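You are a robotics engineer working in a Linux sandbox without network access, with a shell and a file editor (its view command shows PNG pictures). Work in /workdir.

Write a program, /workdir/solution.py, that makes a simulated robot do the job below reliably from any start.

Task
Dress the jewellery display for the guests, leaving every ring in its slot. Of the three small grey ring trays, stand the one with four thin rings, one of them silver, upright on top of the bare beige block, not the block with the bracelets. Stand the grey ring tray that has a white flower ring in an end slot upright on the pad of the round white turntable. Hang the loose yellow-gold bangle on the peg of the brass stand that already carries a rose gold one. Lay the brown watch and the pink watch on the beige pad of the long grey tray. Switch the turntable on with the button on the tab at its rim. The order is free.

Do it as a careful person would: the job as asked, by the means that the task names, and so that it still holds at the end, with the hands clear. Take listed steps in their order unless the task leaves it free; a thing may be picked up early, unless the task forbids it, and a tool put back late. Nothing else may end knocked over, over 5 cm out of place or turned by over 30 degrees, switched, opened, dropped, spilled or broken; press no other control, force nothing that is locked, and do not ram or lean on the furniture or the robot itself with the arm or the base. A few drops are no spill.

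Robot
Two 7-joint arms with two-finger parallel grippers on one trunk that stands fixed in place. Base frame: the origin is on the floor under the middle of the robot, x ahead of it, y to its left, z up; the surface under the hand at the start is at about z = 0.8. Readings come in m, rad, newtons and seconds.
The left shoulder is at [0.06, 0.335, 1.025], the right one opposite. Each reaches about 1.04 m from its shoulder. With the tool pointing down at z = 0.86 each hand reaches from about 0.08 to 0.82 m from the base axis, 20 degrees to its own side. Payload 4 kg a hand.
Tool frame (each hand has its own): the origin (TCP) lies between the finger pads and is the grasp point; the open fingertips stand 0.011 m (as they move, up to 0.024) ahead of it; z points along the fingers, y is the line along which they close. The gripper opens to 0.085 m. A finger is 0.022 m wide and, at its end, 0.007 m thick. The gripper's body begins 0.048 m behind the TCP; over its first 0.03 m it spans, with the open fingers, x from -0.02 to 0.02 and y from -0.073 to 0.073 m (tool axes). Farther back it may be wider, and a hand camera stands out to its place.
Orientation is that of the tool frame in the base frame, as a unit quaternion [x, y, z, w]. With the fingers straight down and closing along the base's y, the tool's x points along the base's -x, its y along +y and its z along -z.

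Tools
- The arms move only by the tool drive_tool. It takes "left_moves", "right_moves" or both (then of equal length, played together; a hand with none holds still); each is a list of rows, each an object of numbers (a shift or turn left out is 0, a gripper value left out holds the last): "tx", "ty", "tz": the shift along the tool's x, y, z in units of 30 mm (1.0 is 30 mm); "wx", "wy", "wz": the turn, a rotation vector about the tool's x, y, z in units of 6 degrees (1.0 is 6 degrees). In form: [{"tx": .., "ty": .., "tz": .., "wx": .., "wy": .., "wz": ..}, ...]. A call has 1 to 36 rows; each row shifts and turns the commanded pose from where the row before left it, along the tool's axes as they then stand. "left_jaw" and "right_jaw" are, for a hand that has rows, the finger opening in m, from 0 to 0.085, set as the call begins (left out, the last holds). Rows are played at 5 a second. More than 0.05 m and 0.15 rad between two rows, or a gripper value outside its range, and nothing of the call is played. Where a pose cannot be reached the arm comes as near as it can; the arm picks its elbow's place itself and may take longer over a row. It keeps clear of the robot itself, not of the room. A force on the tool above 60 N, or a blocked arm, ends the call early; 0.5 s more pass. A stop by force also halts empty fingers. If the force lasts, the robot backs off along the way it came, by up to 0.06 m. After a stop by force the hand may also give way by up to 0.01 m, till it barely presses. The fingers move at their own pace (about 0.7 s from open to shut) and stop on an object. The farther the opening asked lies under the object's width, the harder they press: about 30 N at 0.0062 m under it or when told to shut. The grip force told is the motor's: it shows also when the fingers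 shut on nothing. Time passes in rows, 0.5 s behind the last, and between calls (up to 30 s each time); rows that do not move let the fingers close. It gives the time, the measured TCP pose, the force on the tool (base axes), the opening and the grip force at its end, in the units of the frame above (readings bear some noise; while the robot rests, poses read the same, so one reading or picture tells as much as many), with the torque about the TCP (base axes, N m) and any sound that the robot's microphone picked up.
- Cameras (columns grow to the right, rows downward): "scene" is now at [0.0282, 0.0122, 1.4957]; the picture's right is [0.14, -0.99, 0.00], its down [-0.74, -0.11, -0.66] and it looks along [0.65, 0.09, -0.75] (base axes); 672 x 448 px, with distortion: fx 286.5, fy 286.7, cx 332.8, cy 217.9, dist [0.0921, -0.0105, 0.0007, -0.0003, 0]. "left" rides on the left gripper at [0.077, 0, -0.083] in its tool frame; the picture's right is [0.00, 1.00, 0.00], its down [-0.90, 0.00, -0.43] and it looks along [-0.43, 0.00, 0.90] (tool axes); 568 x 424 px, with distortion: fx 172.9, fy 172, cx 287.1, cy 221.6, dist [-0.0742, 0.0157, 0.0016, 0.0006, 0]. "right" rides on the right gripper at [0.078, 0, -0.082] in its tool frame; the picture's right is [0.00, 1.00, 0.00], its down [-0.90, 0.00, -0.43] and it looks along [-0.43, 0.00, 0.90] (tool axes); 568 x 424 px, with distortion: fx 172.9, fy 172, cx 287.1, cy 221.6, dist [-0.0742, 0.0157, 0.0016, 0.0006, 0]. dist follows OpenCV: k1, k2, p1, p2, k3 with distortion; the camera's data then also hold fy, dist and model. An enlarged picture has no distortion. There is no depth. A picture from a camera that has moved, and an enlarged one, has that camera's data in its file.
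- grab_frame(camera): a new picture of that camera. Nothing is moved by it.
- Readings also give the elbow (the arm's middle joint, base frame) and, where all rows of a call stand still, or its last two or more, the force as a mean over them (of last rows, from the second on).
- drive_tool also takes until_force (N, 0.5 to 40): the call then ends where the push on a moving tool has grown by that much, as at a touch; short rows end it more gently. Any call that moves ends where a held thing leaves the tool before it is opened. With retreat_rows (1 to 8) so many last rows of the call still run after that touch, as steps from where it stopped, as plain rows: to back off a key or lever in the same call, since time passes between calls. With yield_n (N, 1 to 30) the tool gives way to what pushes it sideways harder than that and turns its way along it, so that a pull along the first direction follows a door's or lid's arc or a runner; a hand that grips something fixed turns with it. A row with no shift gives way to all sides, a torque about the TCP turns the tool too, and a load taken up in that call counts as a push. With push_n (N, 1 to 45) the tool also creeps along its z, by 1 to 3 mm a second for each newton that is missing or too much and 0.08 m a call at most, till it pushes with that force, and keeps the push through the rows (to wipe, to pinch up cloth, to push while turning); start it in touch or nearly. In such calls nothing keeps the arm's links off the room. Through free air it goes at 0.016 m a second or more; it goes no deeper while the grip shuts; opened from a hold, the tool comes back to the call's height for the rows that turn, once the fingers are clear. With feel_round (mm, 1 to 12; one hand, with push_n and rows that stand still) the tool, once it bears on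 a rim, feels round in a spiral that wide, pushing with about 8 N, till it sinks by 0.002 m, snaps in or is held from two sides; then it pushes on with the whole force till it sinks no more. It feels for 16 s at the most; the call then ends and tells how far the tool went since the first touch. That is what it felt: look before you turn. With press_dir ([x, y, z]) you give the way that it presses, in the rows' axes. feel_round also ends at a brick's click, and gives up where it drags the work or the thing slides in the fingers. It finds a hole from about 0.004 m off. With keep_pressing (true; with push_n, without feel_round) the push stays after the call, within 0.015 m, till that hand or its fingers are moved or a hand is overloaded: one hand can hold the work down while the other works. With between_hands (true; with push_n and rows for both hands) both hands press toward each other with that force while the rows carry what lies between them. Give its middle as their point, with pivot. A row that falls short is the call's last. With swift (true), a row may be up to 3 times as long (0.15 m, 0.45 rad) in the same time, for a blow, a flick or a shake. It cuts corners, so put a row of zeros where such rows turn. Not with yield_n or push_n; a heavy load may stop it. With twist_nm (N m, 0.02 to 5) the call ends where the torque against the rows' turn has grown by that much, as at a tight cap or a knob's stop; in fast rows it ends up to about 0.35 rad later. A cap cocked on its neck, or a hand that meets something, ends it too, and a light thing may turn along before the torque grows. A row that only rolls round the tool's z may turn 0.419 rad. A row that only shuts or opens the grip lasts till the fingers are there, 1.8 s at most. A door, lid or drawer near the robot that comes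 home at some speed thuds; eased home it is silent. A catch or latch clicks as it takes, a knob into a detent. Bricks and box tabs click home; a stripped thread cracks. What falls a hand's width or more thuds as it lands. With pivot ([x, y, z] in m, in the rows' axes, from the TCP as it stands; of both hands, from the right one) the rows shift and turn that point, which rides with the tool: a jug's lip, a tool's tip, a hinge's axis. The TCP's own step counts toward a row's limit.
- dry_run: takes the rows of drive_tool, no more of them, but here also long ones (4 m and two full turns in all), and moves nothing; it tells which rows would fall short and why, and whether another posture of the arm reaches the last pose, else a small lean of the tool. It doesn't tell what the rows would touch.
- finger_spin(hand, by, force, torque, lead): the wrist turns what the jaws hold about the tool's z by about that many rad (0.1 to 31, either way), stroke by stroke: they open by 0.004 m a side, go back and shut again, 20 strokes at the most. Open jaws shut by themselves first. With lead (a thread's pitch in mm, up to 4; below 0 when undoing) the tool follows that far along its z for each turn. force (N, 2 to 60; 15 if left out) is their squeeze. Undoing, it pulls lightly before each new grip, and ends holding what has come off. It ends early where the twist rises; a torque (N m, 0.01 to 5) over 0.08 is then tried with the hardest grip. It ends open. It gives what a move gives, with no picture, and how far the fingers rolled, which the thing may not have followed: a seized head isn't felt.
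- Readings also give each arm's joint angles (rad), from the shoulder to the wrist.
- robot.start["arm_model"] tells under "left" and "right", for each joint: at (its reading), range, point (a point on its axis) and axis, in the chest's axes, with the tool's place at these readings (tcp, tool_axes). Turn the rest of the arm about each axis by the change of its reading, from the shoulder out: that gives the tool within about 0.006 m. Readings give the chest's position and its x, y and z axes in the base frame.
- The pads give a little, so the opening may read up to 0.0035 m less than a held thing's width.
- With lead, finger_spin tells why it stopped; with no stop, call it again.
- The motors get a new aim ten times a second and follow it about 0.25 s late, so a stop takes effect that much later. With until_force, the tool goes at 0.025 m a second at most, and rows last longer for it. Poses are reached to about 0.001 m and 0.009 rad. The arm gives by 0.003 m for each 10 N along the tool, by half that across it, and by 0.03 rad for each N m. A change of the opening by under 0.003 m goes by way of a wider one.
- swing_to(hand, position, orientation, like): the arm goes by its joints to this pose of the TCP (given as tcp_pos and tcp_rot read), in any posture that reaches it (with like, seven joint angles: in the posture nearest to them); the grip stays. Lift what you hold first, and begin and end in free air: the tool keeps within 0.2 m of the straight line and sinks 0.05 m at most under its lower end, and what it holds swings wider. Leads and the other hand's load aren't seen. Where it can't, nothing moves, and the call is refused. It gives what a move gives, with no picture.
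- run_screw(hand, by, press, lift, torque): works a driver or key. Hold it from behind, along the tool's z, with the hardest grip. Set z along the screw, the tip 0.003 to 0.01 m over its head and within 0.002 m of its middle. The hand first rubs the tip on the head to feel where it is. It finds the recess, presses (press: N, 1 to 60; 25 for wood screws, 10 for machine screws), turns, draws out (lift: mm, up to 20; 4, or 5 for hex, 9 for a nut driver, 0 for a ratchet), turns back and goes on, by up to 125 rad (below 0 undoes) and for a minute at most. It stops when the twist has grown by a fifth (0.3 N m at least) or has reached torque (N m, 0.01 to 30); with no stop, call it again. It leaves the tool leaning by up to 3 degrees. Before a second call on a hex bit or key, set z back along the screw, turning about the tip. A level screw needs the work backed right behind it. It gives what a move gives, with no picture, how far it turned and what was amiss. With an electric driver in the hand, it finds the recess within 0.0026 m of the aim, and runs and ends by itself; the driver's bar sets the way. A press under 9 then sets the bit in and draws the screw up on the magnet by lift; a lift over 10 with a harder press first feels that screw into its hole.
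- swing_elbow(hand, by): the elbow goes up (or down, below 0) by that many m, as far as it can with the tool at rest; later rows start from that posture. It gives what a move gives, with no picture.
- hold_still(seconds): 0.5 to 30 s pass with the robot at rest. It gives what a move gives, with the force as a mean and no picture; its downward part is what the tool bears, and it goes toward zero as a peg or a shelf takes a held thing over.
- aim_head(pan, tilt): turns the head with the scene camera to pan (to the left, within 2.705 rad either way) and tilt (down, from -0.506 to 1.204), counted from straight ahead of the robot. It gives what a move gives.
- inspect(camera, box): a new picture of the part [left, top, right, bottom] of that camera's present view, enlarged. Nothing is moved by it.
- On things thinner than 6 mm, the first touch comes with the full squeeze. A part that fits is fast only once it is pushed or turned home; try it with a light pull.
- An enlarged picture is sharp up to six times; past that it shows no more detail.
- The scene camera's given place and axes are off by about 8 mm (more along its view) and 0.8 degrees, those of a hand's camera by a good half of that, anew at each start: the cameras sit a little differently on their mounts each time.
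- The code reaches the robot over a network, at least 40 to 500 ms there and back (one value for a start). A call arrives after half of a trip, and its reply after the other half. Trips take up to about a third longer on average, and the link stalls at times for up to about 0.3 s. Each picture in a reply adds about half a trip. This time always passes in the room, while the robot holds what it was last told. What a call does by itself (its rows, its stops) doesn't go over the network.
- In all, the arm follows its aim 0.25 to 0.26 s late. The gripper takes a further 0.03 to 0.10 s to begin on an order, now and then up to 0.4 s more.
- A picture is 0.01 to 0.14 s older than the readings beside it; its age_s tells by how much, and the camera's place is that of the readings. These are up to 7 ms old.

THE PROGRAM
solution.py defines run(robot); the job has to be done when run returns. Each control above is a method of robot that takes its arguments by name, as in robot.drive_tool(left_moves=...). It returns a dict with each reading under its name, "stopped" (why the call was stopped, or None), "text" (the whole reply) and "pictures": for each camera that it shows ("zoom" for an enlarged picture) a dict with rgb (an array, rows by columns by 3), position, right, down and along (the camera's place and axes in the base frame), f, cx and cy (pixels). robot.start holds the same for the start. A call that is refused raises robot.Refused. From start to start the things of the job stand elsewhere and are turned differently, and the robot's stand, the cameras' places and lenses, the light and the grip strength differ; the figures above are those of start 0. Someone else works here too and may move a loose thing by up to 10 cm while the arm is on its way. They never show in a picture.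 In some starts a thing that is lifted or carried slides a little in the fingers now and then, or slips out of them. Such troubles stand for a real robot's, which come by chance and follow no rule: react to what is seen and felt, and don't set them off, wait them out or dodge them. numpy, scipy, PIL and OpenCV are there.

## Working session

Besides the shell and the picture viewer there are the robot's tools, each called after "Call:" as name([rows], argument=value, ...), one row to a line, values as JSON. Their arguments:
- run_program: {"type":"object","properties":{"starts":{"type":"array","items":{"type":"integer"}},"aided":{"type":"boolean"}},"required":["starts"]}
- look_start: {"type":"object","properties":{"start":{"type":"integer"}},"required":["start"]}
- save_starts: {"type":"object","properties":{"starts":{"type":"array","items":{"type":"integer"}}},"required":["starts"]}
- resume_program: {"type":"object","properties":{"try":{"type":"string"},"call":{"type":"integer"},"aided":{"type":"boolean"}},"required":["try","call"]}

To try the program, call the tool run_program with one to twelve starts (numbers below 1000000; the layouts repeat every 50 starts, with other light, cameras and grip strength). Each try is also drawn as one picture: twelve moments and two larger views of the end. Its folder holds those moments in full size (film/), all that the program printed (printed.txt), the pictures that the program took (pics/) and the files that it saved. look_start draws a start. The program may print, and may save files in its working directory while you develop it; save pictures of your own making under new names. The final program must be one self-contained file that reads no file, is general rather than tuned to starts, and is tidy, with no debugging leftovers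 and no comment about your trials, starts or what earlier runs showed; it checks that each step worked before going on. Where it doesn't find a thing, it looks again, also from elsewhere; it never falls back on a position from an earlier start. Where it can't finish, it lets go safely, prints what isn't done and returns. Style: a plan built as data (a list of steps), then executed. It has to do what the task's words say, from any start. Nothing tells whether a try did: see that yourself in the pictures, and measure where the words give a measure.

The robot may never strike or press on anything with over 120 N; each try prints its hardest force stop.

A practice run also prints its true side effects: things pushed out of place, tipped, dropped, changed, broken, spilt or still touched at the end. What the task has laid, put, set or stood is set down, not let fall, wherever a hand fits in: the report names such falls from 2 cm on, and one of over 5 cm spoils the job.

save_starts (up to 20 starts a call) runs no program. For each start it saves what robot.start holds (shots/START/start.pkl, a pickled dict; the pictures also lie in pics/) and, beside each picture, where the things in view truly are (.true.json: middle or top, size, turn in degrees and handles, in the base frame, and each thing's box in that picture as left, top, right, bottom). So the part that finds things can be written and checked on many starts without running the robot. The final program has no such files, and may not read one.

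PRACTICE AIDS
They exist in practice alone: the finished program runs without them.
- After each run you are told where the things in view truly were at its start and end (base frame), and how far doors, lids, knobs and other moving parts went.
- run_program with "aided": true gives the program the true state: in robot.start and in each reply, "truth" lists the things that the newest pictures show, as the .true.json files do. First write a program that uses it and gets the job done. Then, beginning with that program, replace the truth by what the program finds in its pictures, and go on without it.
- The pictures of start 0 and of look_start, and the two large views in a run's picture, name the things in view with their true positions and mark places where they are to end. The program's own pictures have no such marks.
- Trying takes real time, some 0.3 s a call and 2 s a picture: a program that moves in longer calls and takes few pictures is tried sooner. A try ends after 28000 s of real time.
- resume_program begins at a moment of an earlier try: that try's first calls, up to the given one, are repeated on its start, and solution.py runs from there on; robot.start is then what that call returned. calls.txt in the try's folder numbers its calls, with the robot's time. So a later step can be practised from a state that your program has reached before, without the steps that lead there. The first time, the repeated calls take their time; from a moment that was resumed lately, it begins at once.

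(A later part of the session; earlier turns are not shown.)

```bash
cd /workdir; cat src/a_head.py src/b_geom.py src/c_things.py
```

```text
"""Dresses the jewellery display: two ring trays, a bangle, two watches and the turntable's switch.

Poses are 4 x 4 matrices in the base frame. A thing's own frame lies in the middle of its
footprint, with z up and x along its long side (toward the tab or the peg's tip, if it has one).
"""
import contextlib
import functools
import itertools
import math
from collections import namedtuple

import cv2
import numpy as np
from scipy import fft, ndimage, optimize, sparse, spatial
from scipy.sparse.csgraph import dijkstra
from scipy.spatial.transform import Rotation

Step = namedtuple("Step", "action thing target", defaults=[None])

PREPARATIONS = [
    Step("survey", "table"),
    Step("tell apart", "grey ring trays"),
]
PLACINGS = [
    Step("lay", "brown watch", "long tray"),
    Step("lay", "pink watch", "long tray"),
    Step("hang", "gold bangle", "brass stand"),
    Step("stand", "thin ring tray", "bare block"),
    Step("stand", "flower ring tray", "turntable"),
]
# A placing that is seen to be done is skipped, so their second round only mends what is amiss.
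PLAN = [*PREPARATIONS, *PLACINGS, *PLACINGS, Step("switch on", "turntable"), Step("clear", "hands")]

ATTEMPTS = 7
TABLE = 0.8005
SIDE = {"left": 1, "right": -1}
OPEN = 0.085


class Trouble(Exception):
    """Something did not go as it should."""


# ---------------------------------------------------------------------------------- geometry

def shifted(x=0.0, y=0.0, z=0.0):
    pose = np.eye(4)
    pose[:3, 3] = x, y, z
    return pose


def turned(axis, degrees):
    pose = np.eye(4)
    i, j = {"x": (1, 2), "y": (2, 0), "z": (0, 1)}[axis]
    pose[i, i] = pose[j, j] = math.cos(math.radians(degrees))
    pose[j, i] = math.sin(math.radians(degrees))
    pose[i, j] = -pose[j, i]
    return pose


def posed(position, rotation):
    """A pose, or one for each of several positions and rotations."""
    pose = np.tile(np.eye(4), (*np.shape(position)[:-1], 1, 1))
    pose[..., :3, :3], pose[..., :3, 3] = rotation.as_matrix(), position
    return pose


def inverse(pose):
    return np.linalg.inv(pose)


def carried(poses, points):
    """Where points of a frame lie when it has this pose (or each of these poses)."""
    return points @ np.swapaxes(poses[..., :3, :3], -1, -2) + poses[..., None, :3, 3]


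def unit(vectors):
    return vectors / (np.linalg.norm(vectors, axis=-1, keepdims=True) + 1e-12)


def apart(a, b):
    return float(np.linalg.norm(a[:3, 3] - b[:3, 3]))


def heading(pose):
    return math.degrees(math.atan2(pose[1, 0], pose[0, 0]))


def wrapped(degrees, period=360):
    return (degrees + period / 2) % period - period / 2


def disc(radius):
    return np.hypot(*np.mgrid[-radius:radius + 1, -radius:radius + 1]) < radius + 0.5


DOWN = turned("y", 180)


def tilt_and_yaw(tool):
    """A tool's orientation as a yaw about the vertical, followed by a tilt (a rotation vector)."""
    tilt = unit(np.cross([0, 0, -1], tool[:3, 2])) * math.acos(np.clip(-tool[2, 2], -1, 1))
    return tilt, math.radians(heading(posed((0, 0, 0), Rotation.from_rotvec(-tilt)) @ tool @ DOWN))


def line(start, goal, step=0.04, turn=0.13):
    """Tool poses on the straight way from start (left out) to goal."""
    (tilt0, yaw0), (tilt1, yaw1) = tilt_and_yaw(start), tilt_and_yaw(goal)
    spin = wrapped(yaw1 - yaw0, 2 * math.pi)
    count = math.ceil(max(apart(start, goal) / step, (abs(spin) + np.linalg.norm(tilt1 - tilt0)) / turn, 1))
    share = np.arange(1, count + 1)[:, None] / count
    return posed(start[:3, 3] + share * (goal[:3, 3] - start[:3, 3]),
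                 Rotation.from_rotvec(tilt0 + share * (tilt1 - tilt0))
                 * Rotation.from_rotvec((yaw0 + share * spin) * [0, 0, 1])) @ DOWN


def through(poses, step=0.015, turn=0.13):
    return np.concatenate([poses[:1], *(line(a, b, step, turn) for a, b in zip(poses, poses[1:]))])


def paced(path, step, turn):
    """The fewest of a fine path's poses (its first left out) that lie at most this far apart."""
    pieces = inverse(path[:-1]) @ path[1:]
    efforts = np.maximum(np.linalg.norm(pieces[:, :3, 3], axis=1) / step,
                         Rotation.from_matrix(pieces[:, :3, :3]).magnitude() / turn)
    kept, total = [], 0.0
    for pose, effort in zip(path, efforts):
        if total + effort > 1:
            kept.append(pose)
            total = 0.0
        total += effort
    return np.array([*kept, path[-1]])


class Solid(namedtuple("Solid", "length width top bottom x y rounding", defaults=(0, 0, 0, 0))):
    """An upright box with rounded corners, in the frame of the thing that it is part of."""

    def distance(self, points):
        side = np.abs(points[..., :2] - (self.x, self.y)) - (self.length / 2, self.width / 2) + self.rounding
        side = np.linalg.norm(np.maximum(side, 0), axis=-1) + np.minimum(side.max(-1), 0) - self.rounding
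        rise = np.maximum(points[..., 2] - self.top, self.bottom - points[..., 2])
        return np.hypot(np.maximum(side, 0), np.maximum(rise, 0)) + np.minimum(np.maximum(side, rise), 0)

    def hides(self, eye, points, margin):
        """Which of the points it hides from the eye, when it is grown by the margin."""
        middle = np.array([self.x, self.y, (self.top + self.bottom) / 2])
        half = np.array([self.length, self.width, self.top - self.bottom]) / 2 + margin
        rays = points - eye + 1e-12
        a, b = (middle - half - eye) / rays, (middle + half - eye) / rays
        enter, leave = np.minimum(a, b).max(1), np.maximum(a, b).min(1)
        return (enter < leave) & (enter > 0) & (enter < 1)

    def skin(self, spacing):
        """Points on the surface."""
        spans = ((self.x - self.length / 2, self.length), (self.y - self.width / 2, self.width),
                 (self.bottom, self.top - self.bottom))
        axes = [np.linspace(low, low + size, math.ceil(size / spacing) + 1) for low, size in spans]
        points = np.stack(np.meshgrid(*axes), -1).reshape(-1, 3)
        if self.rounding:
            core = np.array([self.length, self.width]) / 2 - self.rounding
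            nearest = np.clip(points[:, :2], (self.x, self.y) - core, (self.x, self.y) + core)
            outward = points[:, :2] - nearest
            points[:, :2] = nearest + unit(outward) * np.minimum(np.linalg.norm(outward, axis=1), self.rounding)[:, None]
        return points[self.distance(points) > -1e-4]


def cylinder(diameter, top, bottom=0.0, x=0.0):
    return Solid(diameter, diameter, top, bottom, x, 0.0, diameter / 2)


def fingertip(gap):
    """How far the fingertips stand ahead of the TCP; they swing forward as they close."""
    return math.sqrt(0.0567 ** 2 - (gap / 2 - 0.0055) ** 2) - 0.0322


def gripper_solids(gap):
    """The fingers and the palm, in the tool frame."""
    tip = fingertip(gap)
    layers = [(0.022, 0.008, 0.0, 0.018), (0.024, 0.015, 0.018, 0.030),
              (0.027, 0.022, 0.030, 0.042), (0.039, 0.032, 0.042, 0.060)]
    return [Solid(width, thick, tip - near, tip - far, 0, side * (gap + thick) / 2)
            for width, thick, near, far in layers for side in (1, -1)] + [Solid(0.04, 0.122 + 0.28 * gap, -0.048, -0.095)]


@functools.lru_cache(64)
def hand_skin(gap):
    """Points on the gripper, its body, its camera and the wrist, in the tool frame."""
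    return np.concatenate([solid.skin(0.01) for solid in gripper_solids(gap)]
                          + [Solid(0.076, 0.09, -0.078, -0.14, 0, 0, 0.03).skin(0.015),
                             Solid(0.06, 0.095, -0.075, -0.145, 0.065).skin(0.015),
                             cylinder(0.1, -0.14, -0.36).skin(0.03)])


# ------------------------------------------------------------------------ the things' shapes

PEG_HEIGHT, PEG_TIP, PEG_RADIUS, POST, ROSE_BANGLE = 0.148, 0.06, 0.004, -0.03, -0.012
BANGLE_RADII, BANGLE_HEIGHT, BANGLE_BAND = (0.0325, 0.0275), 0.006, 0.003
BUTTON = (0.0806, 0.0, 0.017)
TOP = {"bare block": 0.052, "turntable": 0.034, "long tray": 0.031}

SOLIDS = {
    "ring tray": [Solid(0.098, 0.045, 0.021), Solid(0.078, 0.022, 0.032, 0.021)],
    "watch": [cylinder(0.04, 0.0105), Solid(0.235, 0.02, 0.006)],
    "gold bangle": [Solid(0.065, 0.055, BANGLE_HEIGHT, rounding=0.027)],
    "bare block": [Solid(0.075, 0.075, TOP["bare block"])],
    "bracelet block": [Solid(0.1, 0.097, 0.055)],
    "plinth": [Solid(0.13, 0.092, 0.021)],
    "long tray": [Solid(0.28, 0.122, TOP["long tray"]),
                  Solid(0.018, 0.122, 0.034, x=0.131), Solid(0.018, 0.122, 0.034, x=-0.131)],
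    "turntable": [cylinder(0.136, TOP["turntable"]), Solid(0.03, 0.03, BUTTON[2], x=0.077)],
    "brass stand": [cylinder(0.1, 0.008), cylinder(0.01, 0.155, x=POST),
                    Solid(PEG_TIP - POST, 2 * PEG_RADIUS, PEG_HEIGHT + PEG_RADIUS, PEG_HEIGHT - PEG_RADIUS,
                          (PEG_TIP + POST) / 2),
                    Solid(0.006, 0.036, 0.155, 0.089, ROSE_BANGLE), Solid(0.006, 0.063, 0.144, 0.1, ROSE_BANGLE)],
}


def kind_of(name):
    return next(kind for kind in SOLIDS if kind in name)


def oval(radii, z, count=48):
    angles = np.arange(count) * 2 * math.pi / count
    return np.stack([radii[0] * np.cos(angles), radii[1] * np.sin(angles), np.full(count, z)], 1)


@functools.lru_cache(None)
def skin_of(name):
    if name == "gold bangle":
        inside = np.subtract(BANGLE_RADII, BANGLE_BAND)
        return np.concatenate([oval(radii, z) for radii in (BANGLE_RADII, inside) for z in (0, BANGLE_HEIGHT)])
    return np.concatenate([solid.skin(0.012) for solid in SOLIDS[kind_of(name)]])


def displacement(name, before, after):
    """How far the part of a thing that moves most lies apart in two poses."""
    return np.linalg.norm(carried(before, skin_of(name)) - carried(after, skin_of(name)), axis=1).max()


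def is_placed(step, places):
    """Whether the step's thing is where the step is to leave it."""
    pose = inverse(places[step.target]) @ places[step.thing]
    x, y, z = pose[:3, 3]
    if step.action == "hang":
        return POST < x < PEG_TIP and abs(y) < 0.015 and abs(z - PEG_HEIGHT + 0.024) < 0.015
    if step.action == "lay":
        within = (np.abs(carried(pose, skin_of(step.thing))[:, :2]) < (0.13, 0.064)).all()
    else:
        within = math.hypot(x, y) < 0.014
    return within and abs(z - TOP[step.target]) < 0.005


def clearance(points, places, without=()):
    """The least distance from these points to the things, whose poses are given by name."""
    points = points.reshape(-1, 3)
    points = points[points[:, 2] < TABLE + 0.21]
    least = 0.05
    for name, place in places.items():
        near = points[np.abs(points[:, :2] - place[:2, 3]).max(1) < 0.2]
        if name not in without and len(near):
            near = carried(inverse(place), near)
            least = min(least, *(solid.distance(near).min() for solid in SOLIDS[kind_of(name)]))
    return least
```

```bash
cd /workdir; cat src/d_arm.py src/e_plan.py
```

```text
# ---------------------------------------------------------------------------------- the arms

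class Arm:
    """One arm with its gripper: what it reads and holds, what it can reach, and its moves."""

    ELBOW_OUT = math.radians(35)
    EASY_JOINTS = [-1.1, 0.2, -0.5, 1.4, 0.1, 1.6, 0.6]

    def __init__(self, robot, readings, hand):
        self.robot, self.readings, self.hand, self.side = robot, readings, hand, SIDE[hand]
        self.load = None
        self.rest = shifted(0.33, 0.58 * self.side, 1.13) @ turned("z", 180) @ DOWN
        model = robot.start["arm_model"][hand]
        joints = np.array(model["point"])
        self.shoulder = robot.start["chest position"] + joints[1] @ np.array(robot.start["chest axes"])
        self.upper_arm, self.forearm, self.wrist = np.linalg.norm(
            [joints[3] - joints[1], joints[5] - joints[3], model["tcp"] - joints[5]], axis=1)

    @property
    def tool(self):
        return posed(self.read("tcp_pos"), Rotation.from_quat(self.read("tcp_rot")))

    @property
    def gap(self):
        return self.read("finger_gap")

    def read(self, name):
        return self.readings[f"{self.hand}_{name}"]

    def posture(self, tools):
        """With the elbow up and a little out: the stretch, the wrist's bend and the wrist's roll."""
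        fingers = tools[..., :3, 2]
        reach = tools[..., :3, 3] - self.wrist * fingers - self.shoulder
        stretch = np.linalg.norm(reach, axis=-1, keepdims=True)
        ahead = reach / stretch
        left = unit(np.cross([0, 0, 1], ahead))
        bulge = math.cos(self.ELBOW_OUT) * np.cross(ahead, left) + self.side * math.sin(self.ELBOW_OUT) * left
        along = (stretch ** 2 + self.upper_arm ** 2 - self.forearm ** 2) / (2 * stretch)
        elbow = along * ahead + np.sqrt(np.maximum(self.upper_arm ** 2 - along ** 2, 0)) * bulge
        forearm = unit(reach - elbow)
        hinge = np.cross(forearm, fingers)
        roll = np.arctan2((hinge * tools[..., :3, 0]).sum(-1), -(hinge * tools[..., :3, 1]).sum(-1))
        return stretch[..., 0], np.arccos(np.clip((forearm * fingers).sum(-1), -1, 1)), -self.side * roll

    def reaches(self, tools, reserve=1.0):
        stretch, bend, roll = self.posture(tools)
        return ((0.26 + 0.01 * reserve < stretch) & (stretch < self.upper_arm + self.forearm - 0.004 - 0.005 * reserve)
                & (0.3 + 0.05 * reserve < bend) & (bend < 2.02 - 0.04 * reserve) & (np.abs(roll) < 3.0 - 0.05 * reserve))

    def can_follow(self, path):
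        """Whether every pose is in reach and the wrist's roll stays off its stop between them."""
        return bool(self.reaches(path, 0).all() and (np.abs(np.diff(self.posture(path)[2])) < 1).all())

    def awkwardness(self, tools):
        """A cost for tool poses that lean, tilt their closing line or strain the arm."""
        stretch, bend, roll = self.posture(tools)
        lean = np.degrees(np.arccos(np.clip(-tools[..., 2, 2], -1, 1)))
        return (0.5 * lean + 2 * np.maximum(lean - 45, 0) + 40 * np.abs(tools[..., 2, 1])
                + 600 * np.maximum(stretch - 0.68, 0) + 40 * np.maximum(np.abs(roll) - 2.2, 0)
                + 80 * np.maximum(0.7 - bend, 0) + 40 * stretch + 300 * np.maximum(-self.side * tools[..., 1, 3] - 0.1, 0))

    def rows(self, path):
        steps = inverse(np.concatenate([[self.tool], path[:-1]])) @ path
        numbers = np.hstack([steps[:, :3, 3] / 0.03, Rotation.from_matrix(steps[:, :3, :3]).as_rotvec(degrees=True) / 6])
        return [dict(zip(("tx", "ty", "tz", "wx", "wy", "wz"), row)) for row in numbers.tolist()]

    def rehearse(self, path):
        """Whether the robot itself finds the path in reach from where the tool is."""
        few = path[np.unique(np.linspace(0, len(path) - 1, 36).round().astype(int))]
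        try:
            return "fall short" not in self.robot.dry_run(**{f"{self.hand}_moves": self.rows(few)})["text"]
        except self.robot.Refused:
            return False

    def drive(self, rows, gap=None, **options):
        if gap is not None:
            options[f"{self.hand}_jaw"] = float(np.clip(gap, 0, OPEN))
        reply = self.robot.drive_tool(**{f"{self.hand}_moves": rows}, **options)
        self.readings.update(reply)
        return not reply["stopped"]

    def follow(self, path, **options):
        """Moves along the path; False if something stopped the arm."""
        rows = self.rows(np.asarray(path))
        size = math.ceil(len(rows) / math.ceil(len(rows) / 36))
        return all(self.drive(rows[i:i + size], **options) for i in range(0, len(rows), size))

    def move(self, goal, step=0.02, **options):
        return self.follow(line(self.tool, goal, step, 0.1), **options)

    def feel_to(self, goal, step=0.004, force=3.0):
        """Moves slowly; False if it touched something on the way."""
        return self.move(goal, step, until_force=force)

    def settle(self, goal):
        """Creeps to a pose close by and takes out what error is left; False if it touched something."""
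        free = self.feel_to(goal, 0.0012, 2.0)
        if free and apart(self.tool, goal) > 0.0009:
            free = self.feel_to(goal, 0.0007, 2.0)
        return free

    def unwind(self):
        """Swings to the pose of rest, unless the arm is already there in the posture that all planning counts on."""
        for height in (1.03, 1.1, 1.16, 1.2):
            if apart(self.tool, self.rest) < 0.02 and np.abs(np.subtract(self.read("joint angles"), self.EASY_JOINTS)).max() < 1.5:
                return
            self.move(shifted(z=max(0.0, height - self.tool[2, 3])) @ self.tool)
            with contextlib.suppress(self.robot.Refused):
                self.readings.update(self.robot.swing_to(
                    hand=self.hand, position=self.rest[:3, 3].tolist(), like=self.EASY_JOINTS,
                    orientation=Rotation.from_matrix(self.rest[:3, :3]).as_quat().tolist()))

    def set_gap(self, gap):
        if abs(gap - self.gap) > 0.002:
            self.drive([{"tx": 0.0}] * 4, gap)

    def squeeze(self, width):
        """Closes the fingers in small steps, since a snap would jolt the rings in a tray."""
        for gap in width + 0.004 - 0.0032 * np.arange(5):
            self.drive([{"tx": 0.0}] * 2, gap)


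# ---------------------------------------------------------------- grips and ways to put down

Grip = namedtuple("Grip", "cost tool width opening")
Way = namedtuple("Way", "cost poses")
Load = namedtuple("Load", "thing grip origin")


def pinch(width, height, bite, yaw, lean, tilt=0.0, along=0.0):
    """The tool's pose in a thing's frame for a grip across it, with the lowest fingertip corner at this height.

    The tool leans about its closing line (camera up if positive) and tilts that line. The grip
    point is where the fingertips' edge has risen by the bite, or else the middle of that edge.
    """
    tool = turned("z", yaw) @ turned("x", tilt) @ DOWN @ turned("y", lean)
    tip = fingertip(width)
    offset = max(0.0, 0.011 - bite / (abs(math.sin(math.radians(lean))) + 1e-9))
    point = carried(tool, np.array([[-math.copysign(offset, lean), 0, tip]]))[0]
    corners = np.array([[x, y, tip] for x in (-0.011, 0.011) for y in (-width / 2 - 0.012, width / 2 + 0.012)])
    return shifted(along - point[0], -point[1], height - carried(tool, corners)[:, 2].min()) @ tool


def tray_grips():
    for flip, lean, tilt, along, room in itertools.product(
            (0, 180), range(-30, 41, 10), (0, 5, -5, 10, -10), (0, 0.013, -0.013, 0.026, -0.026), (0.016, 0.008)):
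        cost = abs(lean - 2) + 15 * abs(tilt) + 1200 * abs(along) + 2500 * (0.016 - room)
        yield Grip(cost, pinch(0.045, 0.004, 0.008, flip, lean, tilt, along), 0.045, 0.045 + room)


def watch_grips():
    for flip, skew, lean, room in itertools.product((0, 180), range(-24, 25, 12), range(-30, 41, 10), (0.016, 0.008)):
        cost = abs(lean - 2) + abs(skew) + 2500 * (0.016 - room)
        yield Grip(cost, pinch(0.04, 0.0017, 0.002, flip + skew, lean), 0.04, 0.04 + room)


def bangle_grips():
    for quarter, skew, lean in itertools.product(range(4), (0, 12, -12), (50, 40, 30, 20, 0)):
        width, cost = 2 * BANGLE_RADII[1 - quarter % 2], abs(lean - 42) + 2 * abs(skew) + 15 * (quarter % 2)
        yield Grip(cost, pinch(width, 0.0008, 0.0015, 90 * quarter + skew, lean), width, width + 0.012)


def touches(height, spots):
    """The shut fingers just over these spots of a thing's x axis, best with their thin side along it."""
    return [Grip(abs(lean) + 20 * abs(math.cos(math.radians(yaw))), pinch(0.0, height + 0.001, 0.0004, yaw, lean, along=along), 0, 0)
            for along, yaw, lean in itertools.product(spots, range(0, 360, 30), range(-30, 41, 10))]


GRIPS = {"ring tray": list(tray_grips()), "watch": list(watch_grips()), "gold bangle": list(bangle_grips())}
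TOUCHES = {"ring tray": touches(0.021, (0.052, -0.052)), "watch": touches(0.0105, [0]), "gold bangle": touches(0.001, [0]),
           "turntable": touches(BUTTON[2], [BUTTON[0] + 0.003])}


def from_above(cost, pose, sag):
    """Straight down; the last stretch is as long as the thing can have sagged in the fingers."""
    return Way(cost, np.array([shifted(z=sag + 0.009) @ pose, shifted(z=sag) @ pose, pose]))


def ways_to_stand(target, place):
    """Upright in the middle of the target's top."""
    return [from_above(0, place @ shifted(z=TOP[target] + 0.0005) @ turned("z", yaw), 0.016) for yaw in range(0, 360, 45)]


def ways_to_lay(target, place):
    """Lengthwise in one of two lanes of the pad, the far one first; rolled a little if the reach needs it."""
    far = math.copysign(1, place[0, 1])
    lanes = ((0.029, 0), (0.022, 20), (-0.031, 400), (-0.036, 420))
    return [from_above(cost + 7 * abs(roll),
                       place @ shifted(0, far * lane, TOP[target] + 0.001 + 0.031 * math.sin(math.radians(abs(roll))))
                       @ turned("x", roll) @ turned("z", flip), 0.009)
            for (lane, cost), roll, flip in itertools.product(lanes, range(-24, 25, 4), (0, 180))]


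@functools.lru_cache(None)
def ways_onto_peg():
    """In the stand's frame: before the peg's tip, along the peg, upright, and down until the bangle nearly hangs.

    It is best threaded while it still slants, since a bangle that falls on its edge rolls away.
    """
    ways = []
    slants = [(-42, last) for last in range(-40, 31, 10)] + [(both, both) for both in range(-30, 41, 10)]
    for side, swing, slant, roll in itertools.product((0, 180), (0, 15, -15), slants, np.arange(0, 360, 22.5)):
        first, last = (turned("z", side + swing) @ turned("y", 90 + angle) @ turned("z", roll) @ shifted(z=-BANGLE_HEIGHT / 2)
                       for angle in slant)
        threaded, hung = carried(np.array([first, last]), skin_of("gold bangle"))
        crest = hung[(np.abs(hung[:, 1]) < PEG_RADIUS + 0.001) & (hung[:, 2] > 0)]
        x = max(0.025 - crest[:, 0].mean() / 2, ROSE_BANGLE + 0.011 - threaded[:, 0].min())
        sag = crest[:, 2].min() - PEG_RADIUS - 0.002
        for short in (0, 0.005, 0.01) if x + crest[:, 0].mean() < PEG_TIP - 0.024 else ():
            stops = ((PEG_TIP + 0.02 - threaded[:, 0].min(), 0, first), (x, 0, first), (x, 0, last), (x, sag - short, last))
            ways.append(Way(1.5 * abs(slant[1]) + 4 * min(slant[0] + 42, 40) + 1.5 * abs(swing) + 6000 * short,
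                            np.array([shifted(along, 0, PEG_HEIGHT - down) @ ring for along, down, ring in stops])))
    return ways


def ways_to_hang(target, place):
    return [Way(way.cost, place @ way.poses) for way in ways_onto_peg()]


WAYS = {"stand": ways_to_stand, "lay": ways_to_lay, "hang": ways_to_hang}


def backed_off(tools):
    """Where the tool waits before a grip and goes after letting go."""
    return shifted(z=0.015) @ tools @ shifted(z=-0.035)


def skin_with(gap, load, thinning=1):
    """Points on the hand and its load, in the tool frame."""
    skin = hand_skin(round(gap, 3))[::thinning]
    return np.concatenate([carried(inverse(load.grip.tool), skin_of(load.thing)), skin]) if load else skin


# ------------------------------------------------------------------------ routes and choices

# For each kind of load: heights over the table and lengths for levelling it, to try in turn, and its pace per row.
Gait = namedtuple("Gait", "floors blends step turn")
GAITS = {
    None: Gait((0.175, 0.1, 0.05), (1.0, 0.15), 0.04, 0.12),
    "watch": Gait([0.016], (0.08, 0.2, 1.0), 0.025, 0.12),
    "gold bangle": Gait([0.016], (0.08, 0.2, 1.0), 0.025, 0.12),
    "ring tray": Gait([0.028], (0.08, 0.2, 1.0), 0.012, 0.07),
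}


class Relief:
    """How high the things stand over each spot of the table, with a margin round them, for a skin that passes."""

    CELL, CORNER, SHAPE = 0.005, (-0.1, -1.0), (280, 400)

    def __init__(self, points, margin, skin):
        heights = np.zeros(self.SHAPE, np.float32)
        np.maximum.at(heights, self.cells(points), points[:, 2] + 0.017)
        self.heights = cv2.dilate(heights, disc(round(margin / self.CELL)).astype(np.uint8))
        self.skin = skin.astype(np.float32)

    def cells(self, points):
        return tuple(((points[..., axis] - self.CORNER[axis]) / self.CELL).astype(np.int32).clip(0, self.SHAPE[axis] - 1)
                     for axis in (0, 1))

    def rise(self, tools):
        """How far each pose has to rise for the skin to clear the things, and how high the skin's lowest point is."""
        points = carried(tools.astype(np.float32), self.skin)
        return (self.heights[self.cells(points)] - points[..., 2]).max(-1), points[..., 2].min(-1)


class Lattice:
    """Poses between two ends, by x, y and yaw of the load (or the hand), which is level but near the ends."""

    SPACING, SLOPE = np.array([0.02, 0.02, math.pi / 12]), 2.0

    def __init__(self, arm, ends, gap, load, points):
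        self.arm, self.ends, self.frame = arm, ends, load.grip.tool if load else DOWN
        self.wide, self.close = Relief(points, 0.025, skin_with(gap, load, 7)), Relief(points, 0.015, skin_with(gap, load))
        poses = ends @ inverse(self.frame)
        rotations = Rotation.from_matrix(poses[:, :3, :3])
        yaws = 2 * np.arctan2(*rotations.as_quat()[:, 2:].T)
        self.tilts = (Rotation.from_rotvec(np.outer(-yaws, [0, 0, 1])) * rotations).as_rotvec()
        self.end_states = np.column_stack([poses[:, :2, 3], yaws])
        self.end_lows = self.close.rise(ends)[1]
        low, high = poses[:, :2, 3].min(0) - 0.2, poses[:, :2, 3].max(0) + 0.2
        low[0] = np.clip(0.3, low[0], low[0] + 0.2)
        spans = [np.arange(math.floor((a - goal) / 0.02), math.ceil((b - goal) / 0.02) + 1)
                 for a, b, goal in zip(low, high, self.end_states[1])]
        grid = np.stack(np.meshgrid(*spans, np.arange(24), indexing="ij"), -1)
        self.states = self.end_states[1] + grid.reshape(-1, 3) * self.SPACING
        self.numbers = np.arange(len(self.states)).reshape(grid.shape[:3])

    def from_ends(self, states):
        offsets = states[:, None] - self.end_states
        offsets[..., 2] = wrapped(offsets[..., 2], 2 * math.pi)
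        return 0.02 * np.linalg.norm(offsets / self.SPACING, axis=-1)

    def tools(self, states, relief, floor, blend):
        """The lowest clear tool poses for these states, and how far things lift them above the floor."""
        far = self.from_ends(states)
        tilts = (1 - far / np.clip(self.from_ends(self.end_states).max(), 1e-6, blend)).clip(0) @ self.tilts
        tools = posed(states * (1, 1, 0), Rotation.from_rotvec(states * (0, 0, 1)) * Rotation.from_rotvec(tilts)) @ self.frame
        rise, lowest = relief.rise(tools)
        least = np.minimum(TABLE + floor, (self.end_lows + self.SLOPE * far).min(1)).clip(self.end_lows.min()) - lowest
        tools[:, 2, 3] += np.maximum(rise, least)
        return tools, (rise - least).clip(0)

    def cheapest(self, floor, blend):
        """The states of the shortest chain between the ends that is in reach and seldom has to rise, or None."""
        tools, lifts = self.tools(self.states, self.wide, floor, blend)
        first, last = self.from_ends(self.states).argmin(0)
        roll, usable = self.arm.posture(tools)[2], self.arm.reaches(tools)
        usable[[first, last]] = True
        costs = 1 + lifts / 0.012 + self.arm.awkwardness(tools) / 100 + 20 * (0.33 - self.states[:, 0]).clip(0)
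        padded = np.pad(np.pad(self.numbers, ((1, 1), (1, 1), (0, 0)), "edge"), ((0, 0), (0, 0), (1, 1)), "wrap")
        links = []
        for move in list(itertools.product((-1, 0, 1), repeat=3))[:13]:
            a, b = self.numbers.ravel(), np.roll(padded, move, (0, 1, 2))[1:-1, 1:-1, 1:-1].ravel()
            good = usable[a] & usable[b] & (np.abs(roll[a] - roll[b]) < 1)
            links.append((np.linalg.norm(move) * (costs[a] + costs[b])[good], a[good], b[good]))
        weights, a, b = map(np.concatenate, zip(*links))
        totals, onward = dijkstra(sparse.csr_matrix((weights, (a, b)), (len(costs),) * 2), False, last, True)
        if np.isinf(totals[first]):
            return None
        chain = [first]
        while chain[-1] != last:
            chain.append(onward[chain[-1]])
        return np.array([self.end_states[0], *self.states[chain[1:-1]], self.end_states[1]])

    def path(self, floor, blend):
        """Fine tool poses from end to end: straight up, over the things by ramps, and straight down. Or None."""
        states = self.cheapest(floor, blend)
        if states is None:
            return None
        tools = self.tools(states, self.close, floor, blend)[0]
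        tools[[0, -1], :3, :3], tools[[0, -1], :2, 3] = self.ends[:, :3, :3], self.ends[:, :2, 3]
        tools = through(tools, 0.005, 0.03)
        heights = tools[:, 2, 3] + self.close.rise(tools)[0].clip(0)
        heights[[0, -1]] = np.maximum(heights[[0, -1]], self.ends[:, 2, 3])
        run = np.cumsum([0, *np.linalg.norm(np.diff(tools[:, :2, 3], axis=0), axis=1) + 0.0005])
        tools[:, 2, 3] = (heights - self.SLOPE * np.abs(run[:, None] - run)).max(1)
        return through(np.array([self.ends[0], *tools, self.ends[1]]), 0.006)


class Planner:
    """Finds grips, ways and routes that are in reach and clear of the things where they were last seen."""

    def __init__(self, places):
        self.places = places
        self.clutter = np.empty((0, 3))
        self.attempt = 0

    def hand_fits(self, tools, gap, without=(), slack=0.0, room=0.004):
        """Whether the hand has room in these poses; by the slack it may be nearer to what lies under it."""
        skin = hand_skin(round(gap, 3))
        points = carried(tools, skin)
        return (points[..., 2].min() > TABLE - 0.0005 and points[..., skin[:, 2] < -0.045, 2].min() > TABLE + 0.03
                and clearance(points + (0, 0, slack), self.places, without) > room)

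    def grip_fits(self, thing, grip, room=0.004):
        tool = self.places[thing] @ grip.tool
        without = [thing] if grip.width or thing == "gold bangle" else []
        return self.hand_fits(through([backed_off(tool), tool]), grip.opening, without, 0.004, room)

    def way_fits(self, step, arm, grip, way):
        tools, slack = way.poses @ grip.tool, 0.0 if step.action == "hang" else 0.004
        if not self.hand_fits(tools[-1], grip.width + 0.007, [step.thing], slack):
            return False
        coming, leaving = through(tools), through([tools[-1], backed_off(tools[-1])])
        return (arm.can_follow(coming) and self.hand_fits(coming, grip.width, [step.thing], slack)
                and arm.can_follow(leaving) and self.hand_fits(leaving, grip.width + 0.007, [step.thing], slack))

    def route(self, arm, start, goal, gap, load=None):
        """Tool poses from start to goal, or None. A load stays low and goes round things; an empty hand goes over them."""
        skin, without, ends = skin_with(gap, load), [load.thing] if load else [], np.array([start, goal])

        def room(tools):
            return clearance(carried(tools, skin), self.places, without)

        if room(goal) < 0.003:
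            return None
        direct = line(start, goal, 0.015, 0.1)
        if len(direct) < 8 and arm.can_follow(direct) and room(direct) > min(0.008, room(ends) - 0.001):
            return direct
        points = [carried(place, skin_of(name)) for name, place in self.places.items() if name not in without]
        lattice = Lattice(arm, ends, gap, load, np.concatenate([self.clutter, *points]))
        gait = GAITS[load and kind_of(load.thing)]
        for floor, blend in itertools.product(gait.floors, gait.blends):
            path = lattice.path(floor, blend)
            if path is not None and arm.can_follow(path) and room(path) > min(0.002, room(start) - 0.001):
                return paced(path, gait.step, gait.turn)
        return None

    def whims(self, count):
        """Costs that grow with each attempt at a step, so that what failed is not chosen again and again."""
        return np.random.default_rng(self.attempt).uniform(0, 12 * self.attempt, count)

    def grip_costs(self, arm, thing, grips):
        tools = self.places[thing] @ np.array([grip.tool for grip in grips])
        usable = arm.reaches(tools) & arm.reaches(backed_off(tools))
        return np.where(usable, arm.awkwardness(tools) + [grip.cost for grip in grips] + self.whims(len(grips)), np.inf)

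    def choose_touch(self, thing, arms):
        """The easiest arm and touch, for pressing the thing's button or for dragging it."""
        options = TOUCHES[kind_of(thing)]
        for a, t in cheapest_first(np.array([self.grip_costs(arm, thing, options) for arm in arms])):
            if self.grip_fits(thing, options[t]):
                return arms[a], options[t]
        raise Trouble(f"the fingers cannot get at the {thing}")

    def choose_drag(self, thing, arm, tool):
        """A clear shift over the table to where the thing has more room and lies nearer before the arm."""
        place, skin = self.places[thing], skin_of(thing)
        shifts = [turned("z", way) @ shifted(far) @ turned("z", -way) for way in range(0, 360, 20) for far in (0.03, 0.06, 0.1)]

        def room(poses):
            points = carried(poses, skin).reshape(-1, 3)
            return min(clearance(points, self.places, [thing]), spatial.KDTree(self.clutter[:, :2]).query(points[:, :2])[0].min())

        def ease(shift):
            return room(shift @ place) - 0.15 * apart(shift @ place, shifted(0.45, 0.3 * arm.side, TABLE))

        for shift in sorted(shifts, key=ease, reverse=True) if place[2, 3] < TABLE + 0.01 else ():
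            tools = through([tool, shift @ tool, backed_off(shift @ tool)])
            if (arm.can_follow(tools) and self.hand_fits(tools, 0.0, [thing], 0.004)
                    and room(line(tool, shift @ tool, 0.01) @ inverse(tool) @ place) > min(0.005, room(place) - 0.001)):
                return shift
        raise Trouble(f"the {thing} can be neither gripped nor dragged")

    def choose(self, step, arms):
        """The easiest arm, grip and way for the step; an arm with a load keeps its grip."""
        load = arms[0].load
        grips = [load.grip] if load else GRIPS[kind_of(step.thing)]
        ways = WAYS[step.action](step.target, self.places[step.target])
        held = np.array([grip.tool for grip in grips])
        picks = arms[0].tool[None] if load else self.places[step.thing] @ held
        puts = np.array([way.poses[[0, -1]] for way in ways]) @ held[:, None, None]
        costs = np.array([np.where(arm.reaches(puts).all(-1), arm.awkwardness(puts).mean(-1), np.inf)
                          + 8 * np.abs(arm.posture(picks)[2][:, None] - arm.posture(puts[:, :, 0])[2])
                          + (0 if load else self.grip_costs(arm, step.thing, grips)[:, None]) for arm in arms])
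        costs += self.whims(len(ways)) + [way.cost for way in ways]

        @functools.lru_cache(None)
        def grip_fits(g):
            return bool(load) or self.grip_fits(step.thing, grips[g])

        @functools.lru_cache(None)
        def has_room(w):
            return clearance(carried(ways[w].poses, skin_of(step.thing)), self.places, [step.thing, step.target]) > 0.005

        roomy = ((a, g, w) for a, g, w in cheapest_first(costs) if grip_fits(g) and has_room(w))
        fitting = ((a, g, w) for a, g, w in itertools.islice(roomy, 15000) if self.way_fits(step, arms[a], grips[g], ways[w]))
        for a, g, w in itertools.islice(fitting, 20):
            start = picks[g] if load else shifted(z=0.012) @ picks[g]
            if self.route(arms[a], start, puts[g, w, 0], grips[g].width, Load(step.thing, grips[g], None)) is not None:
                return arms[a], grips[g], ways[w]
        raise Trouble(f"there is no way in reach to {step.action} the {step.thing}")


def cheapest_first(costs):
    """The indices of an array's finite costs, in rising order."""
    return zip(*np.unravel_index(np.argsort(costs, axis=None)[:np.isfinite(costs).sum()], costs.shape))
```

```bash
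cd /workdir; cat src/f_view.py src/g_edges.py
```

```text
# ---------------------------------------------------------------------------------- pictures

def picked(image, pixels):
    """An image's values at pixels given as a list or a grid."""
    grid = np.atleast_3d(pixels.T).T if pixels.ndim < 3 else pixels
    values = cv2.remap(image, grid.astype(np.float32), None, cv2.INTER_LINEAR, borderMode=cv2.BORDER_REPLICATE)
    return values.reshape(*pixels.shape[:-1], -1)


def slopes_of(image, seen):
    """The slopes along the columns and the rows, and the slope below which there is only grain."""
    right, down = (cv2.Scharr(image, -1, *order, scale=1 / 32) for order in ((1, 0), (0, 1)))
    steepness = np.sqrt((right[::3, ::3] ** 2 + down[::3, ::3] ** 2).sum(-1))
    return right, down, 0.004 + 1.5 * float(np.median(steepness[seen[::3, ::3]]))


class View:
    """A picture and its camera; the mount corrects the camera's pose as it was told."""

    def __init__(self, picture, mount):
        self.rgb = picture["rgb"]
        self.size = np.array(self.rgb.shape[1::-1])
        self.focal = np.array([picture["f"], picture.get("fy", picture["f"])])
        self.centre = np.array([picture["cx"], picture["cy"]])
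        self.distortion = picture.get("dist", np.zeros(5))
        axes = np.array([picture["right"], picture["down"], picture["along"]]).T
        self.told = posed(picture["position"], Rotation.from_matrix(axes))
        self.mount = mount

    @property
    def pose(self):
        return self.told @ self.mount

    def pixels(self, points, pose=None):
        """Where points appear; far outside the picture if they lie behind or beside the camera."""
        local = carried(inverse(self.pose if pose is None else pose), points)
        depth = np.maximum(local[..., 2], 1e-3)
        x, y = np.clip(local[..., 0] / depth, -3, 3), np.clip(local[..., 1] / depth, -3, 3)
        k1, k2, p1, p2, k3 = self.distortion
        square = np.minimum(x * x + y * y, 5.0)
        radial = 1 + square * (k1 + square * (k2 + square * k3))
        bent = np.stack([x * radial + 2 * p1 * x * y + p2 * (square + 2 * x * x),
                         y * radial + 2 * p2 * x * y + p1 * (square + 2 * y * y)], -1)
        return np.where(local[..., 2:] > 1e-3, bent * self.focal + self.centre, -1e4)

    def covers(self, pixels, border=2):
        return ((pixels >= border) & (pixels <= self.size - 1 - border)).all(-1)

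    def tones(self):
        """Brightness, red against green and blue against green, as logarithms: light only shifts them."""
        mix = np.array([[0.3, 0.5, 0.2], [2, -2, 0], [0, -2, 2]], np.float32)
        return cv2.GaussianBlur(np.log(self.rgb + np.float32(16)) @ mix.T, (0, 0), 0.8)

    def slopes(self):
        return slopes_of(self.tones, self.rgb.any(-1))

    def sample(self, points):
        return picked(self.tones, self.pixels(points))


def stitched(pictures):
    """One picture from enlarged pictures that a camera took from one pose."""
    focal = float(np.median([picture["f"] for picture in pictures]))
    corners = np.concatenate([(np.array([(0, 0), picture["rgb"].shape[1::-1]]) - (picture["cx"], picture["cy"]))
                              * focal / picture["f"] for picture in pictures])
    centre, size = -corners.min(0), np.ptp(corners, axis=0).astype(int).tolist()
    total, weight = 0, 1e-6
    for picture in pictures:
        scale = focal / picture["f"]
        warp = np.column_stack([scale * np.eye(2), centre - scale * np.array([picture["cx"], picture["cy"]])])
        inside = ndimage.distance_transform_cdt(np.pad(np.ones(picture["rgb"].shape[:2]), 1))[1:-1, 1:-1] - 1
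        share = cv2.warpAffine(np.minimum(inside, 20).astype(np.float32), warp, size)[..., None]
        total = total + share * cv2.warpAffine(picture["rgb"], warp, size, flags=cv2.INTER_CUBIC, borderMode=cv2.BORDER_REPLICATE)
        weight = weight + share
    return dict(pictures[0], rgb=np.rint(total / weight).astype(np.uint8), f=focal, cx=centre[0], cy=centre[1])


def unhidden(eye, points, screens, margin=0.0015):
    """Which points no screen hides from the eye; a screen is a pose and the solids in its frame."""
    free = np.ones(len(points), bool)
    for pose, solids in screens:
        local_eye, local = carried(inverse(pose), eye[None])[0], carried(inverse(pose), points)
        for solid in solids:
            free &= ~solid.hides(local_eye, local, margin)
    return free


class Cameras:
    """Takes pictures, and knows what a hand's camera would see from a pose."""

    def __init__(self, robot, arms):
        self.robot, self.arms = robot, {arm.hand: arm for arm in arms}
        self.mounts = {name: np.eye(4) for name in robot.start["pictures"]}
        self.wide = {name: View(picture, np.eye(4)) for name, picture in robot.start["pictures"].items()}
        self.on_tool = {arm.hand: inverse(arm.tool) @ self.wide[arm.hand].told for arm in arms}

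    def pose(self, camera, tool=None):
        if camera == "scene":
            return self.wide[camera].told @ self.mounts[camera]
        return (self.arms[camera].tool if tool is None else tool) @ self.on_tool[camera] @ self.mounts[camera]

    def take(self, camera):
        self.wide[camera] = View(self.robot.grab_frame(camera=camera)["pictures"][camera], self.mounts[camera])
        return self.wide[camera]

    def enlarged(self, camera, points):
        """An enlarged picture that holds the points, as far as the camera's view does."""
        wide = self.wide[camera]
        pixels = np.clip(wide.pixels(points, self.pose(camera)), 0, wide.size)
        half = wide.size / 2 * np.clip((np.ptp(pixels, axis=0) / wide.size).max(), 1 / 6, 0.9)
        middle = np.clip((pixels.min(0) + pixels.max(0)) / 2, half, wide.size - half)
        box = [int(edge) for edge in (*(middle - half), *(middle + half))]
        return self.robot.inspect(camera=camera, box=box)["pictures"]["zoom"]

    def zoom(self, camera, points):
        return View(self.enlarged(camera, points), self.mounts[camera])

    def panorama(self):
        """The head camera's view of the whole table, enlarged piece by piece."""
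        tiles = itertools.product(((0.17, 0.6), (0.58, 1.15)), ((0.64, 0.17), (0.23, -0.23), (-0.17, -0.64)))
        pictures = [self.enlarged("scene", np.array(list(itertools.product(x, y, [TABLE])))) for x, y in tiles]
        return View(stitched(pictures), self.mounts["scene"])

    def in_sight(self, camera, tool, points, screens):
        pose = self.pose(camera, tool)
        wide = self.wide[camera]
        return wide.covers(wide.pixels(points, pose), 30) & unhidden(pose[:3, 3], points, screens)


# ------------------------------------------------------------- edge models and their fitting

def edge(corners, facing=(0, 0, 0), radius=0.0, spacing=0.004):
    """Points along a line of corners. A row holds a point, the line's direction, the way that must face
    the camera (zero: any) and, for one outline of a rod, the rod's signed radii along the three axes."""
    corners = np.array(corners, float)
    rows = []
    for a, b in zip(corners, corners[1:]):
        count = max(1, round(np.linalg.norm(b - a) / spacing))
        rows += [[*(a + (b - a) * (i + 0.5) / count), *unit(b - a), *facing, *np.broadcast_to(radius, 3) * side]
                 for i in range(count) for side in ((1, -1) if radius else (0,))]
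    return np.array(rows)


def rectangle(length, width, z, x=0.0, spacing=0.004):
    signs = ((1, 1), (-1, 1), (-1, -1), (1, -1), (1, 1))
    return edge([(x + a * length / 2, b * width / 2, z) for a, b in signs], spacing=spacing)


def loop(radii, z, radius=0.0, side=False):
    """An oval; with side, it is the foot of a wall that hides its far half."""
    corners = oval(np.broadcast_to(radii, 2), z, round(np.mean(radii) * 1500))
    rows = edge([*corners, corners[0]], radius=radius, spacing=1)
    rows[:, 6:8] = side * unit(rows[:, :2])
    return rows


def walls(length, width, top, spacing=0.006):
    """The feet and the upright edges of a box's four walls."""
    corners = np.array([(1, 1), (-1, 1), (-1, -1), (1, -1), (1, 1)]) * (length / 2, width / 2)
    return np.concatenate([edge([(*a, top), (*a, 0), (*b, 0), (*b, top)], (*unit(a + b), 0), spacing=spacing)
                           for a, b in zip(corners, corners[1:])])


Model = namedtuple("Model", "outline edges period turns")


def model(outline, rest=(), period=180, turns=(0,)):
    """The level outline is searched for at every yaw up to its period; all edges are then fitted,
    beginning from each of the further turns."""
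    return Model(np.concatenate(outline), np.concatenate([*outline, *rest]), period, turns)


def box_model(length, width, top, period=180):
    return model([rectangle(length, width, top)], [walls(length, width, top)], period)


SLOTS = np.array([-1.5, -0.5, 0.5, 1.5]) * 0.0213
ALL_ROUND = range(0, 360, 15)
MODELS = {
    "ring tray": model([rectangle(0.098, 0.045, 0.021)] + [rectangle(0.0108, 0.025, 0.021, x) for x in SLOTS],
                       [walls(0.098, 0.045, 0.021)]),
    "watch": model([loop(0.0196, 0.008), loop(0.0168, 0.0104)]
                   + [edge([(end * 0.022, side * 0.0096, 0.006), (end * 0.1, side * 0.0083, 0.003)])
                      for end in (1, -1) for side in (1, -1)]),
    "gold bangle": model([loop((0.031, 0.026), 0.003, 0.00135)]),
    "bare block": box_model(0.075, 0.075, 0.052, 90),
    "bracelet block": model([rectangle(0.1, 0.097, 0.052)]
                            + [edge([(-0.048, y, 0.053), (0.048, y, 0.053)], radius=0.0016, spacing=0.008) for y in (0.019, -0.019)],
                            [walls(0.1, 0.097, 0.052)]),
    "plinth": box_model(0.13, 0.092, 0.015),
    "long tray": model([rectangle(0.246, 0.116, 0.031, spacing=0.008)]
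                       + [edge([(end * 0.122, 0.061, 0.033), (end * 0.14, 0.061, 0.033), (end * 0.14, -0.061, 0.033),
                                (end * 0.122, -0.061, 0.033)], spacing=0.008) for end in (1, -1)],
                       [walls(0.28, 0.122, 0.033, 0.012)]),
    "turntable": model([loop(0.0667, 0.033), loop(0.0622, 0.034)],
                       [loop(0.0665, 0.002, side=True),
                        edge(oval((0.0078, 0.0078), 0, 20) + BUTTON, (1, 0, 1)),
                        edge([(x, y, 0.015) for x, y in ((0.07, 0.015), (0.091, 0.015), (0.091, -0.015), (0.07, -0.015))],
                             (1, 0, 1), spacing=0.002)],
                       1, ALL_ROUND),
    "brass stand": model([loop(0.05, 0.008)],
                         [loop(0.05, 0.0, side=True), edge([(POST, 0, 0.012), (POST, 0, 0.15)], radius=0.005, spacing=0.006),
                          edge([(POST + 0.006, 0, PEG_HEIGHT), (PEG_TIP, 0, PEG_HEIGHT)], radius=PEG_RADIUS)],
                         1, ALL_ROUND),
}


def in_picture(view, pose, edges, screens):
    """The edge points that the view shows: in the thing's frame, as pixels, and their normals in the picture."""
    eye = carried(inverse(pose), view.pose[None, :3, 3])[0]
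    edges = edges[(edges[:, 6:9] * unit(eye - edges[:, :3])).sum(1) >= 0]
    aside = unit(np.cross(edges[:, 3:6], edges[:, :3] - eye))
    points = edges[:, :3] + edges[:, 9:] * unit(aside * np.abs(edges[:, 9:]))
    pixels = view.pixels(carried(pose, points))
    ahead = unit(view.pixels(carried(pose, points + 0.0005 * edges[:, 3:6])) - pixels)
    seen = view.covers(pixels, 3) & unhidden(view.pose[:3, 3], carried(pose, points), screens)
    return points[seen], pixels[seen], ahead[seen] @ [[0, 1], [-1, 0]]


def edginess(view, pixels, normals, reach):
    """Along each normal, in half pixels: from 0 to 1, how clearly an edge crosses it there."""
    grid = pixels[:, None] + normals[:, None] * np.arange(-2 * reach, 2 * reach + 1)[:, None] / 2
    right, down, grain = view.slopes
    right, down = picked(right, grid), picked(down, grid)
    x, y = normals.T.astype(np.float32)[..., None, None]
    across, along = np.linalg.norm(right * x + down * y, axis=-1), np.linalg.norm(right * y - down * x, axis=-1)
    peak = ndimage.maximum_filter1d(across, 7) + 1e-6
    return np.maximum(across - along, 0) / (peak + grain) * (across / peak) ** 2


def twisted(twist):
    return posed(twist[:3], Rotation.from_rotvec(twist[3:]))


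def sliding(shift, degrees):
    """The freedoms of a thing that stands on something level."""
    return np.diag([shift, shift, 0, 0, 0, math.radians(degrees)])[[0, 1, 5]]


Fit = namedtuple("Fit", "score count pose")


def fit(views, edges, pose, freedoms, rounds=3):
    """Moves the pose until the edges lie on those of the views, each given with its screens.

    The freedoms are the largest twists to try, in the thing's frame. The score tells by how much
    more the pictures show edges under the model's than beside them.
    """
    notches = np.linspace(-1, 1, round(2200 ** (1 / len(freedoms))) // 2 * 2 + 1, dtype=np.float32)
    trials = np.stack(np.meshgrid(*[notches] * len(freedoms)), -1).reshape(-1, len(freedoms))
    gains = []
    for _ in range(rounds):
        totals, gains = -0.02 * (trials ** 2).sum(1), []
        for view, screens in views:
            points, pixels, normals = in_picture(view, pose, edges, screens)
            if len(points) < 8:
                continue
            nudged = np.array([pose @ twisted(0.01 * twist) for twist in freedoms])
            rates = (100 * ((view.pixels(carried(nudged, points)) - pixels) * normals).sum(-1)).astype(np.float32)
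            reach = int(min(np.abs(rates).sum(0).max(), 90)) + 9
            slack = np.linalg.norm(rates, axis=0).mean() * (notches[1] - notches[0])
            profiles = edginess(view, pixels, normals, reach)
            profiles = ndimage.gaussian_filter1d(ndimage.maximum_filter1d(profiles, 1 + 2 * int(0.7 * slack)), 0.6 + 0.5 * slack)
            columns = np.clip(2 * (trials @ rates + reach) + 0.5, 0, 4 * reach).astype(np.int32)
            values = profiles.ravel()[columns + np.arange(len(points), dtype=np.int32) * profiles.shape[1]]
            totals = totals + values.sum(1)
            gains.append(values - profiles.mean(1))
        if not gains:
            return Fit(0.0, 0, pose)
        best = totals.argmax()
        pose = pose @ twisted(trials[best] @ freedoms)
        freedoms = freedoms * 1.7 * (notches[1] - notches[0])
    gains = np.concatenate([gain[best] for gain in gains])
    return Fit(float(gains.mean()), len(gains), pose)


def level_grid(low, high, z, step):
    x, y = np.meshgrid(*(np.arange(a, b + step, step) for a, b in zip(low, high)))
    return np.stack([x, y, np.full_like(x, z)], -1)


def search(view, screens, shape, low, high, floor, count=10):
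    """The likeliest poses of a thing that stands at this height with its middle between two corners.

    The view is laid flat, and its edges' directions (as doubled angles) are matched with the outline's.
    """
    radius = np.linalg.norm(shape.outline[:, :2], axis=1).max()
    step = max(0.002, radius / 36)
    size = math.ceil(radius / step) + 3
    grid = level_grid(np.subtract(low, size * step), np.add(high, size * step), floor + np.median(shape.outline[:, 2]), step)
    pixels = view.pixels(grid.reshape(-1, 3)).reshape(*grid.shape[:2], 2)
    coarse = grid[::3, ::3]
    free = unhidden(view.pose[:3, 3], coarse.reshape(-1, 3), screens, 0.003).reshape(coarse.shape[:2])
    seen = ndimage.binary_erosion(view.covers(pixels) & free.repeat(3, 0).repeat(3, 1)[:len(grid), :grid.shape[1]])
    if seen.sum() < 100:
        return []
    footprint = np.median(np.linalg.norm(np.diff(pixels, axis=1, append=0), axis=-1)[seen])
    right, down, grain = slopes_of(picked(cv2.GaussianBlur(view.tones, (0, 0), 0.3 * footprint), pixels), seen)
    field = (((right + 1j * down) ** 2).sum(-1) * seen / ((right ** 2 + down ** 2).sum(-1) + (1.5 * grain) ** 2))
    spectrum = fft.fft2(field.astype(np.complex64), [fft.next_fast_len(length) for length in field.shape])
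    best = np.full(np.subtract(seen.shape, 2 * size), -1, np.float32)
    yaws = np.zeros_like(best)
    for yaw in np.linspace(0, shape.period, math.ceil(math.radians(shape.period) * size / 2.5), endpoint=False):
        turn = turned("z", yaw)[:2, :2]
        ways = shape.outline[:, 3:5] @ turn.T
        cells = np.rint((shape.outline[:, :2] @ turn.T + ways @ [[0, 1], [-1, 0]] * shape.outline[:, 9:10]) / step).astype(int) + size
        stencil = np.zeros((2 * size + 1, 2 * size + 1), np.complex64)
        np.add.at(stencil, (cells[:, 1], cells[:, 0]), -(ways @ [1, 1j]) ** 2 / len(cells))
        match = fft.ifft2(spectrum * fft.fft2(ndimage.gaussian_filter(stencil, 0.6), spectrum.shape).conj()).real
        match = match[:len(best), :best.shape[1]]
        yaws[match > best] = yaw
        best = np.maximum(best, match)
    rows, columns = np.nonzero((best == ndimage.maximum_filter(best, 9)) & (best > 0.1))
    matches, extent = [], np.abs(shape.outline[:, :2]).max(0)
    for r, c in sorted(zip(rows, columns), key=lambda cell: -best[cell])[:4 * count]:
        pose = shifted(*grid[r + size, c + size, :2], floor) @ turned("z", yaws[r, c])
        if all((np.abs((inverse(other) @ pose)[:2, 3]) > extent).any() for _, other in matches):
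            matches.append((best[r, c], pose))
    return matches[:count]
```

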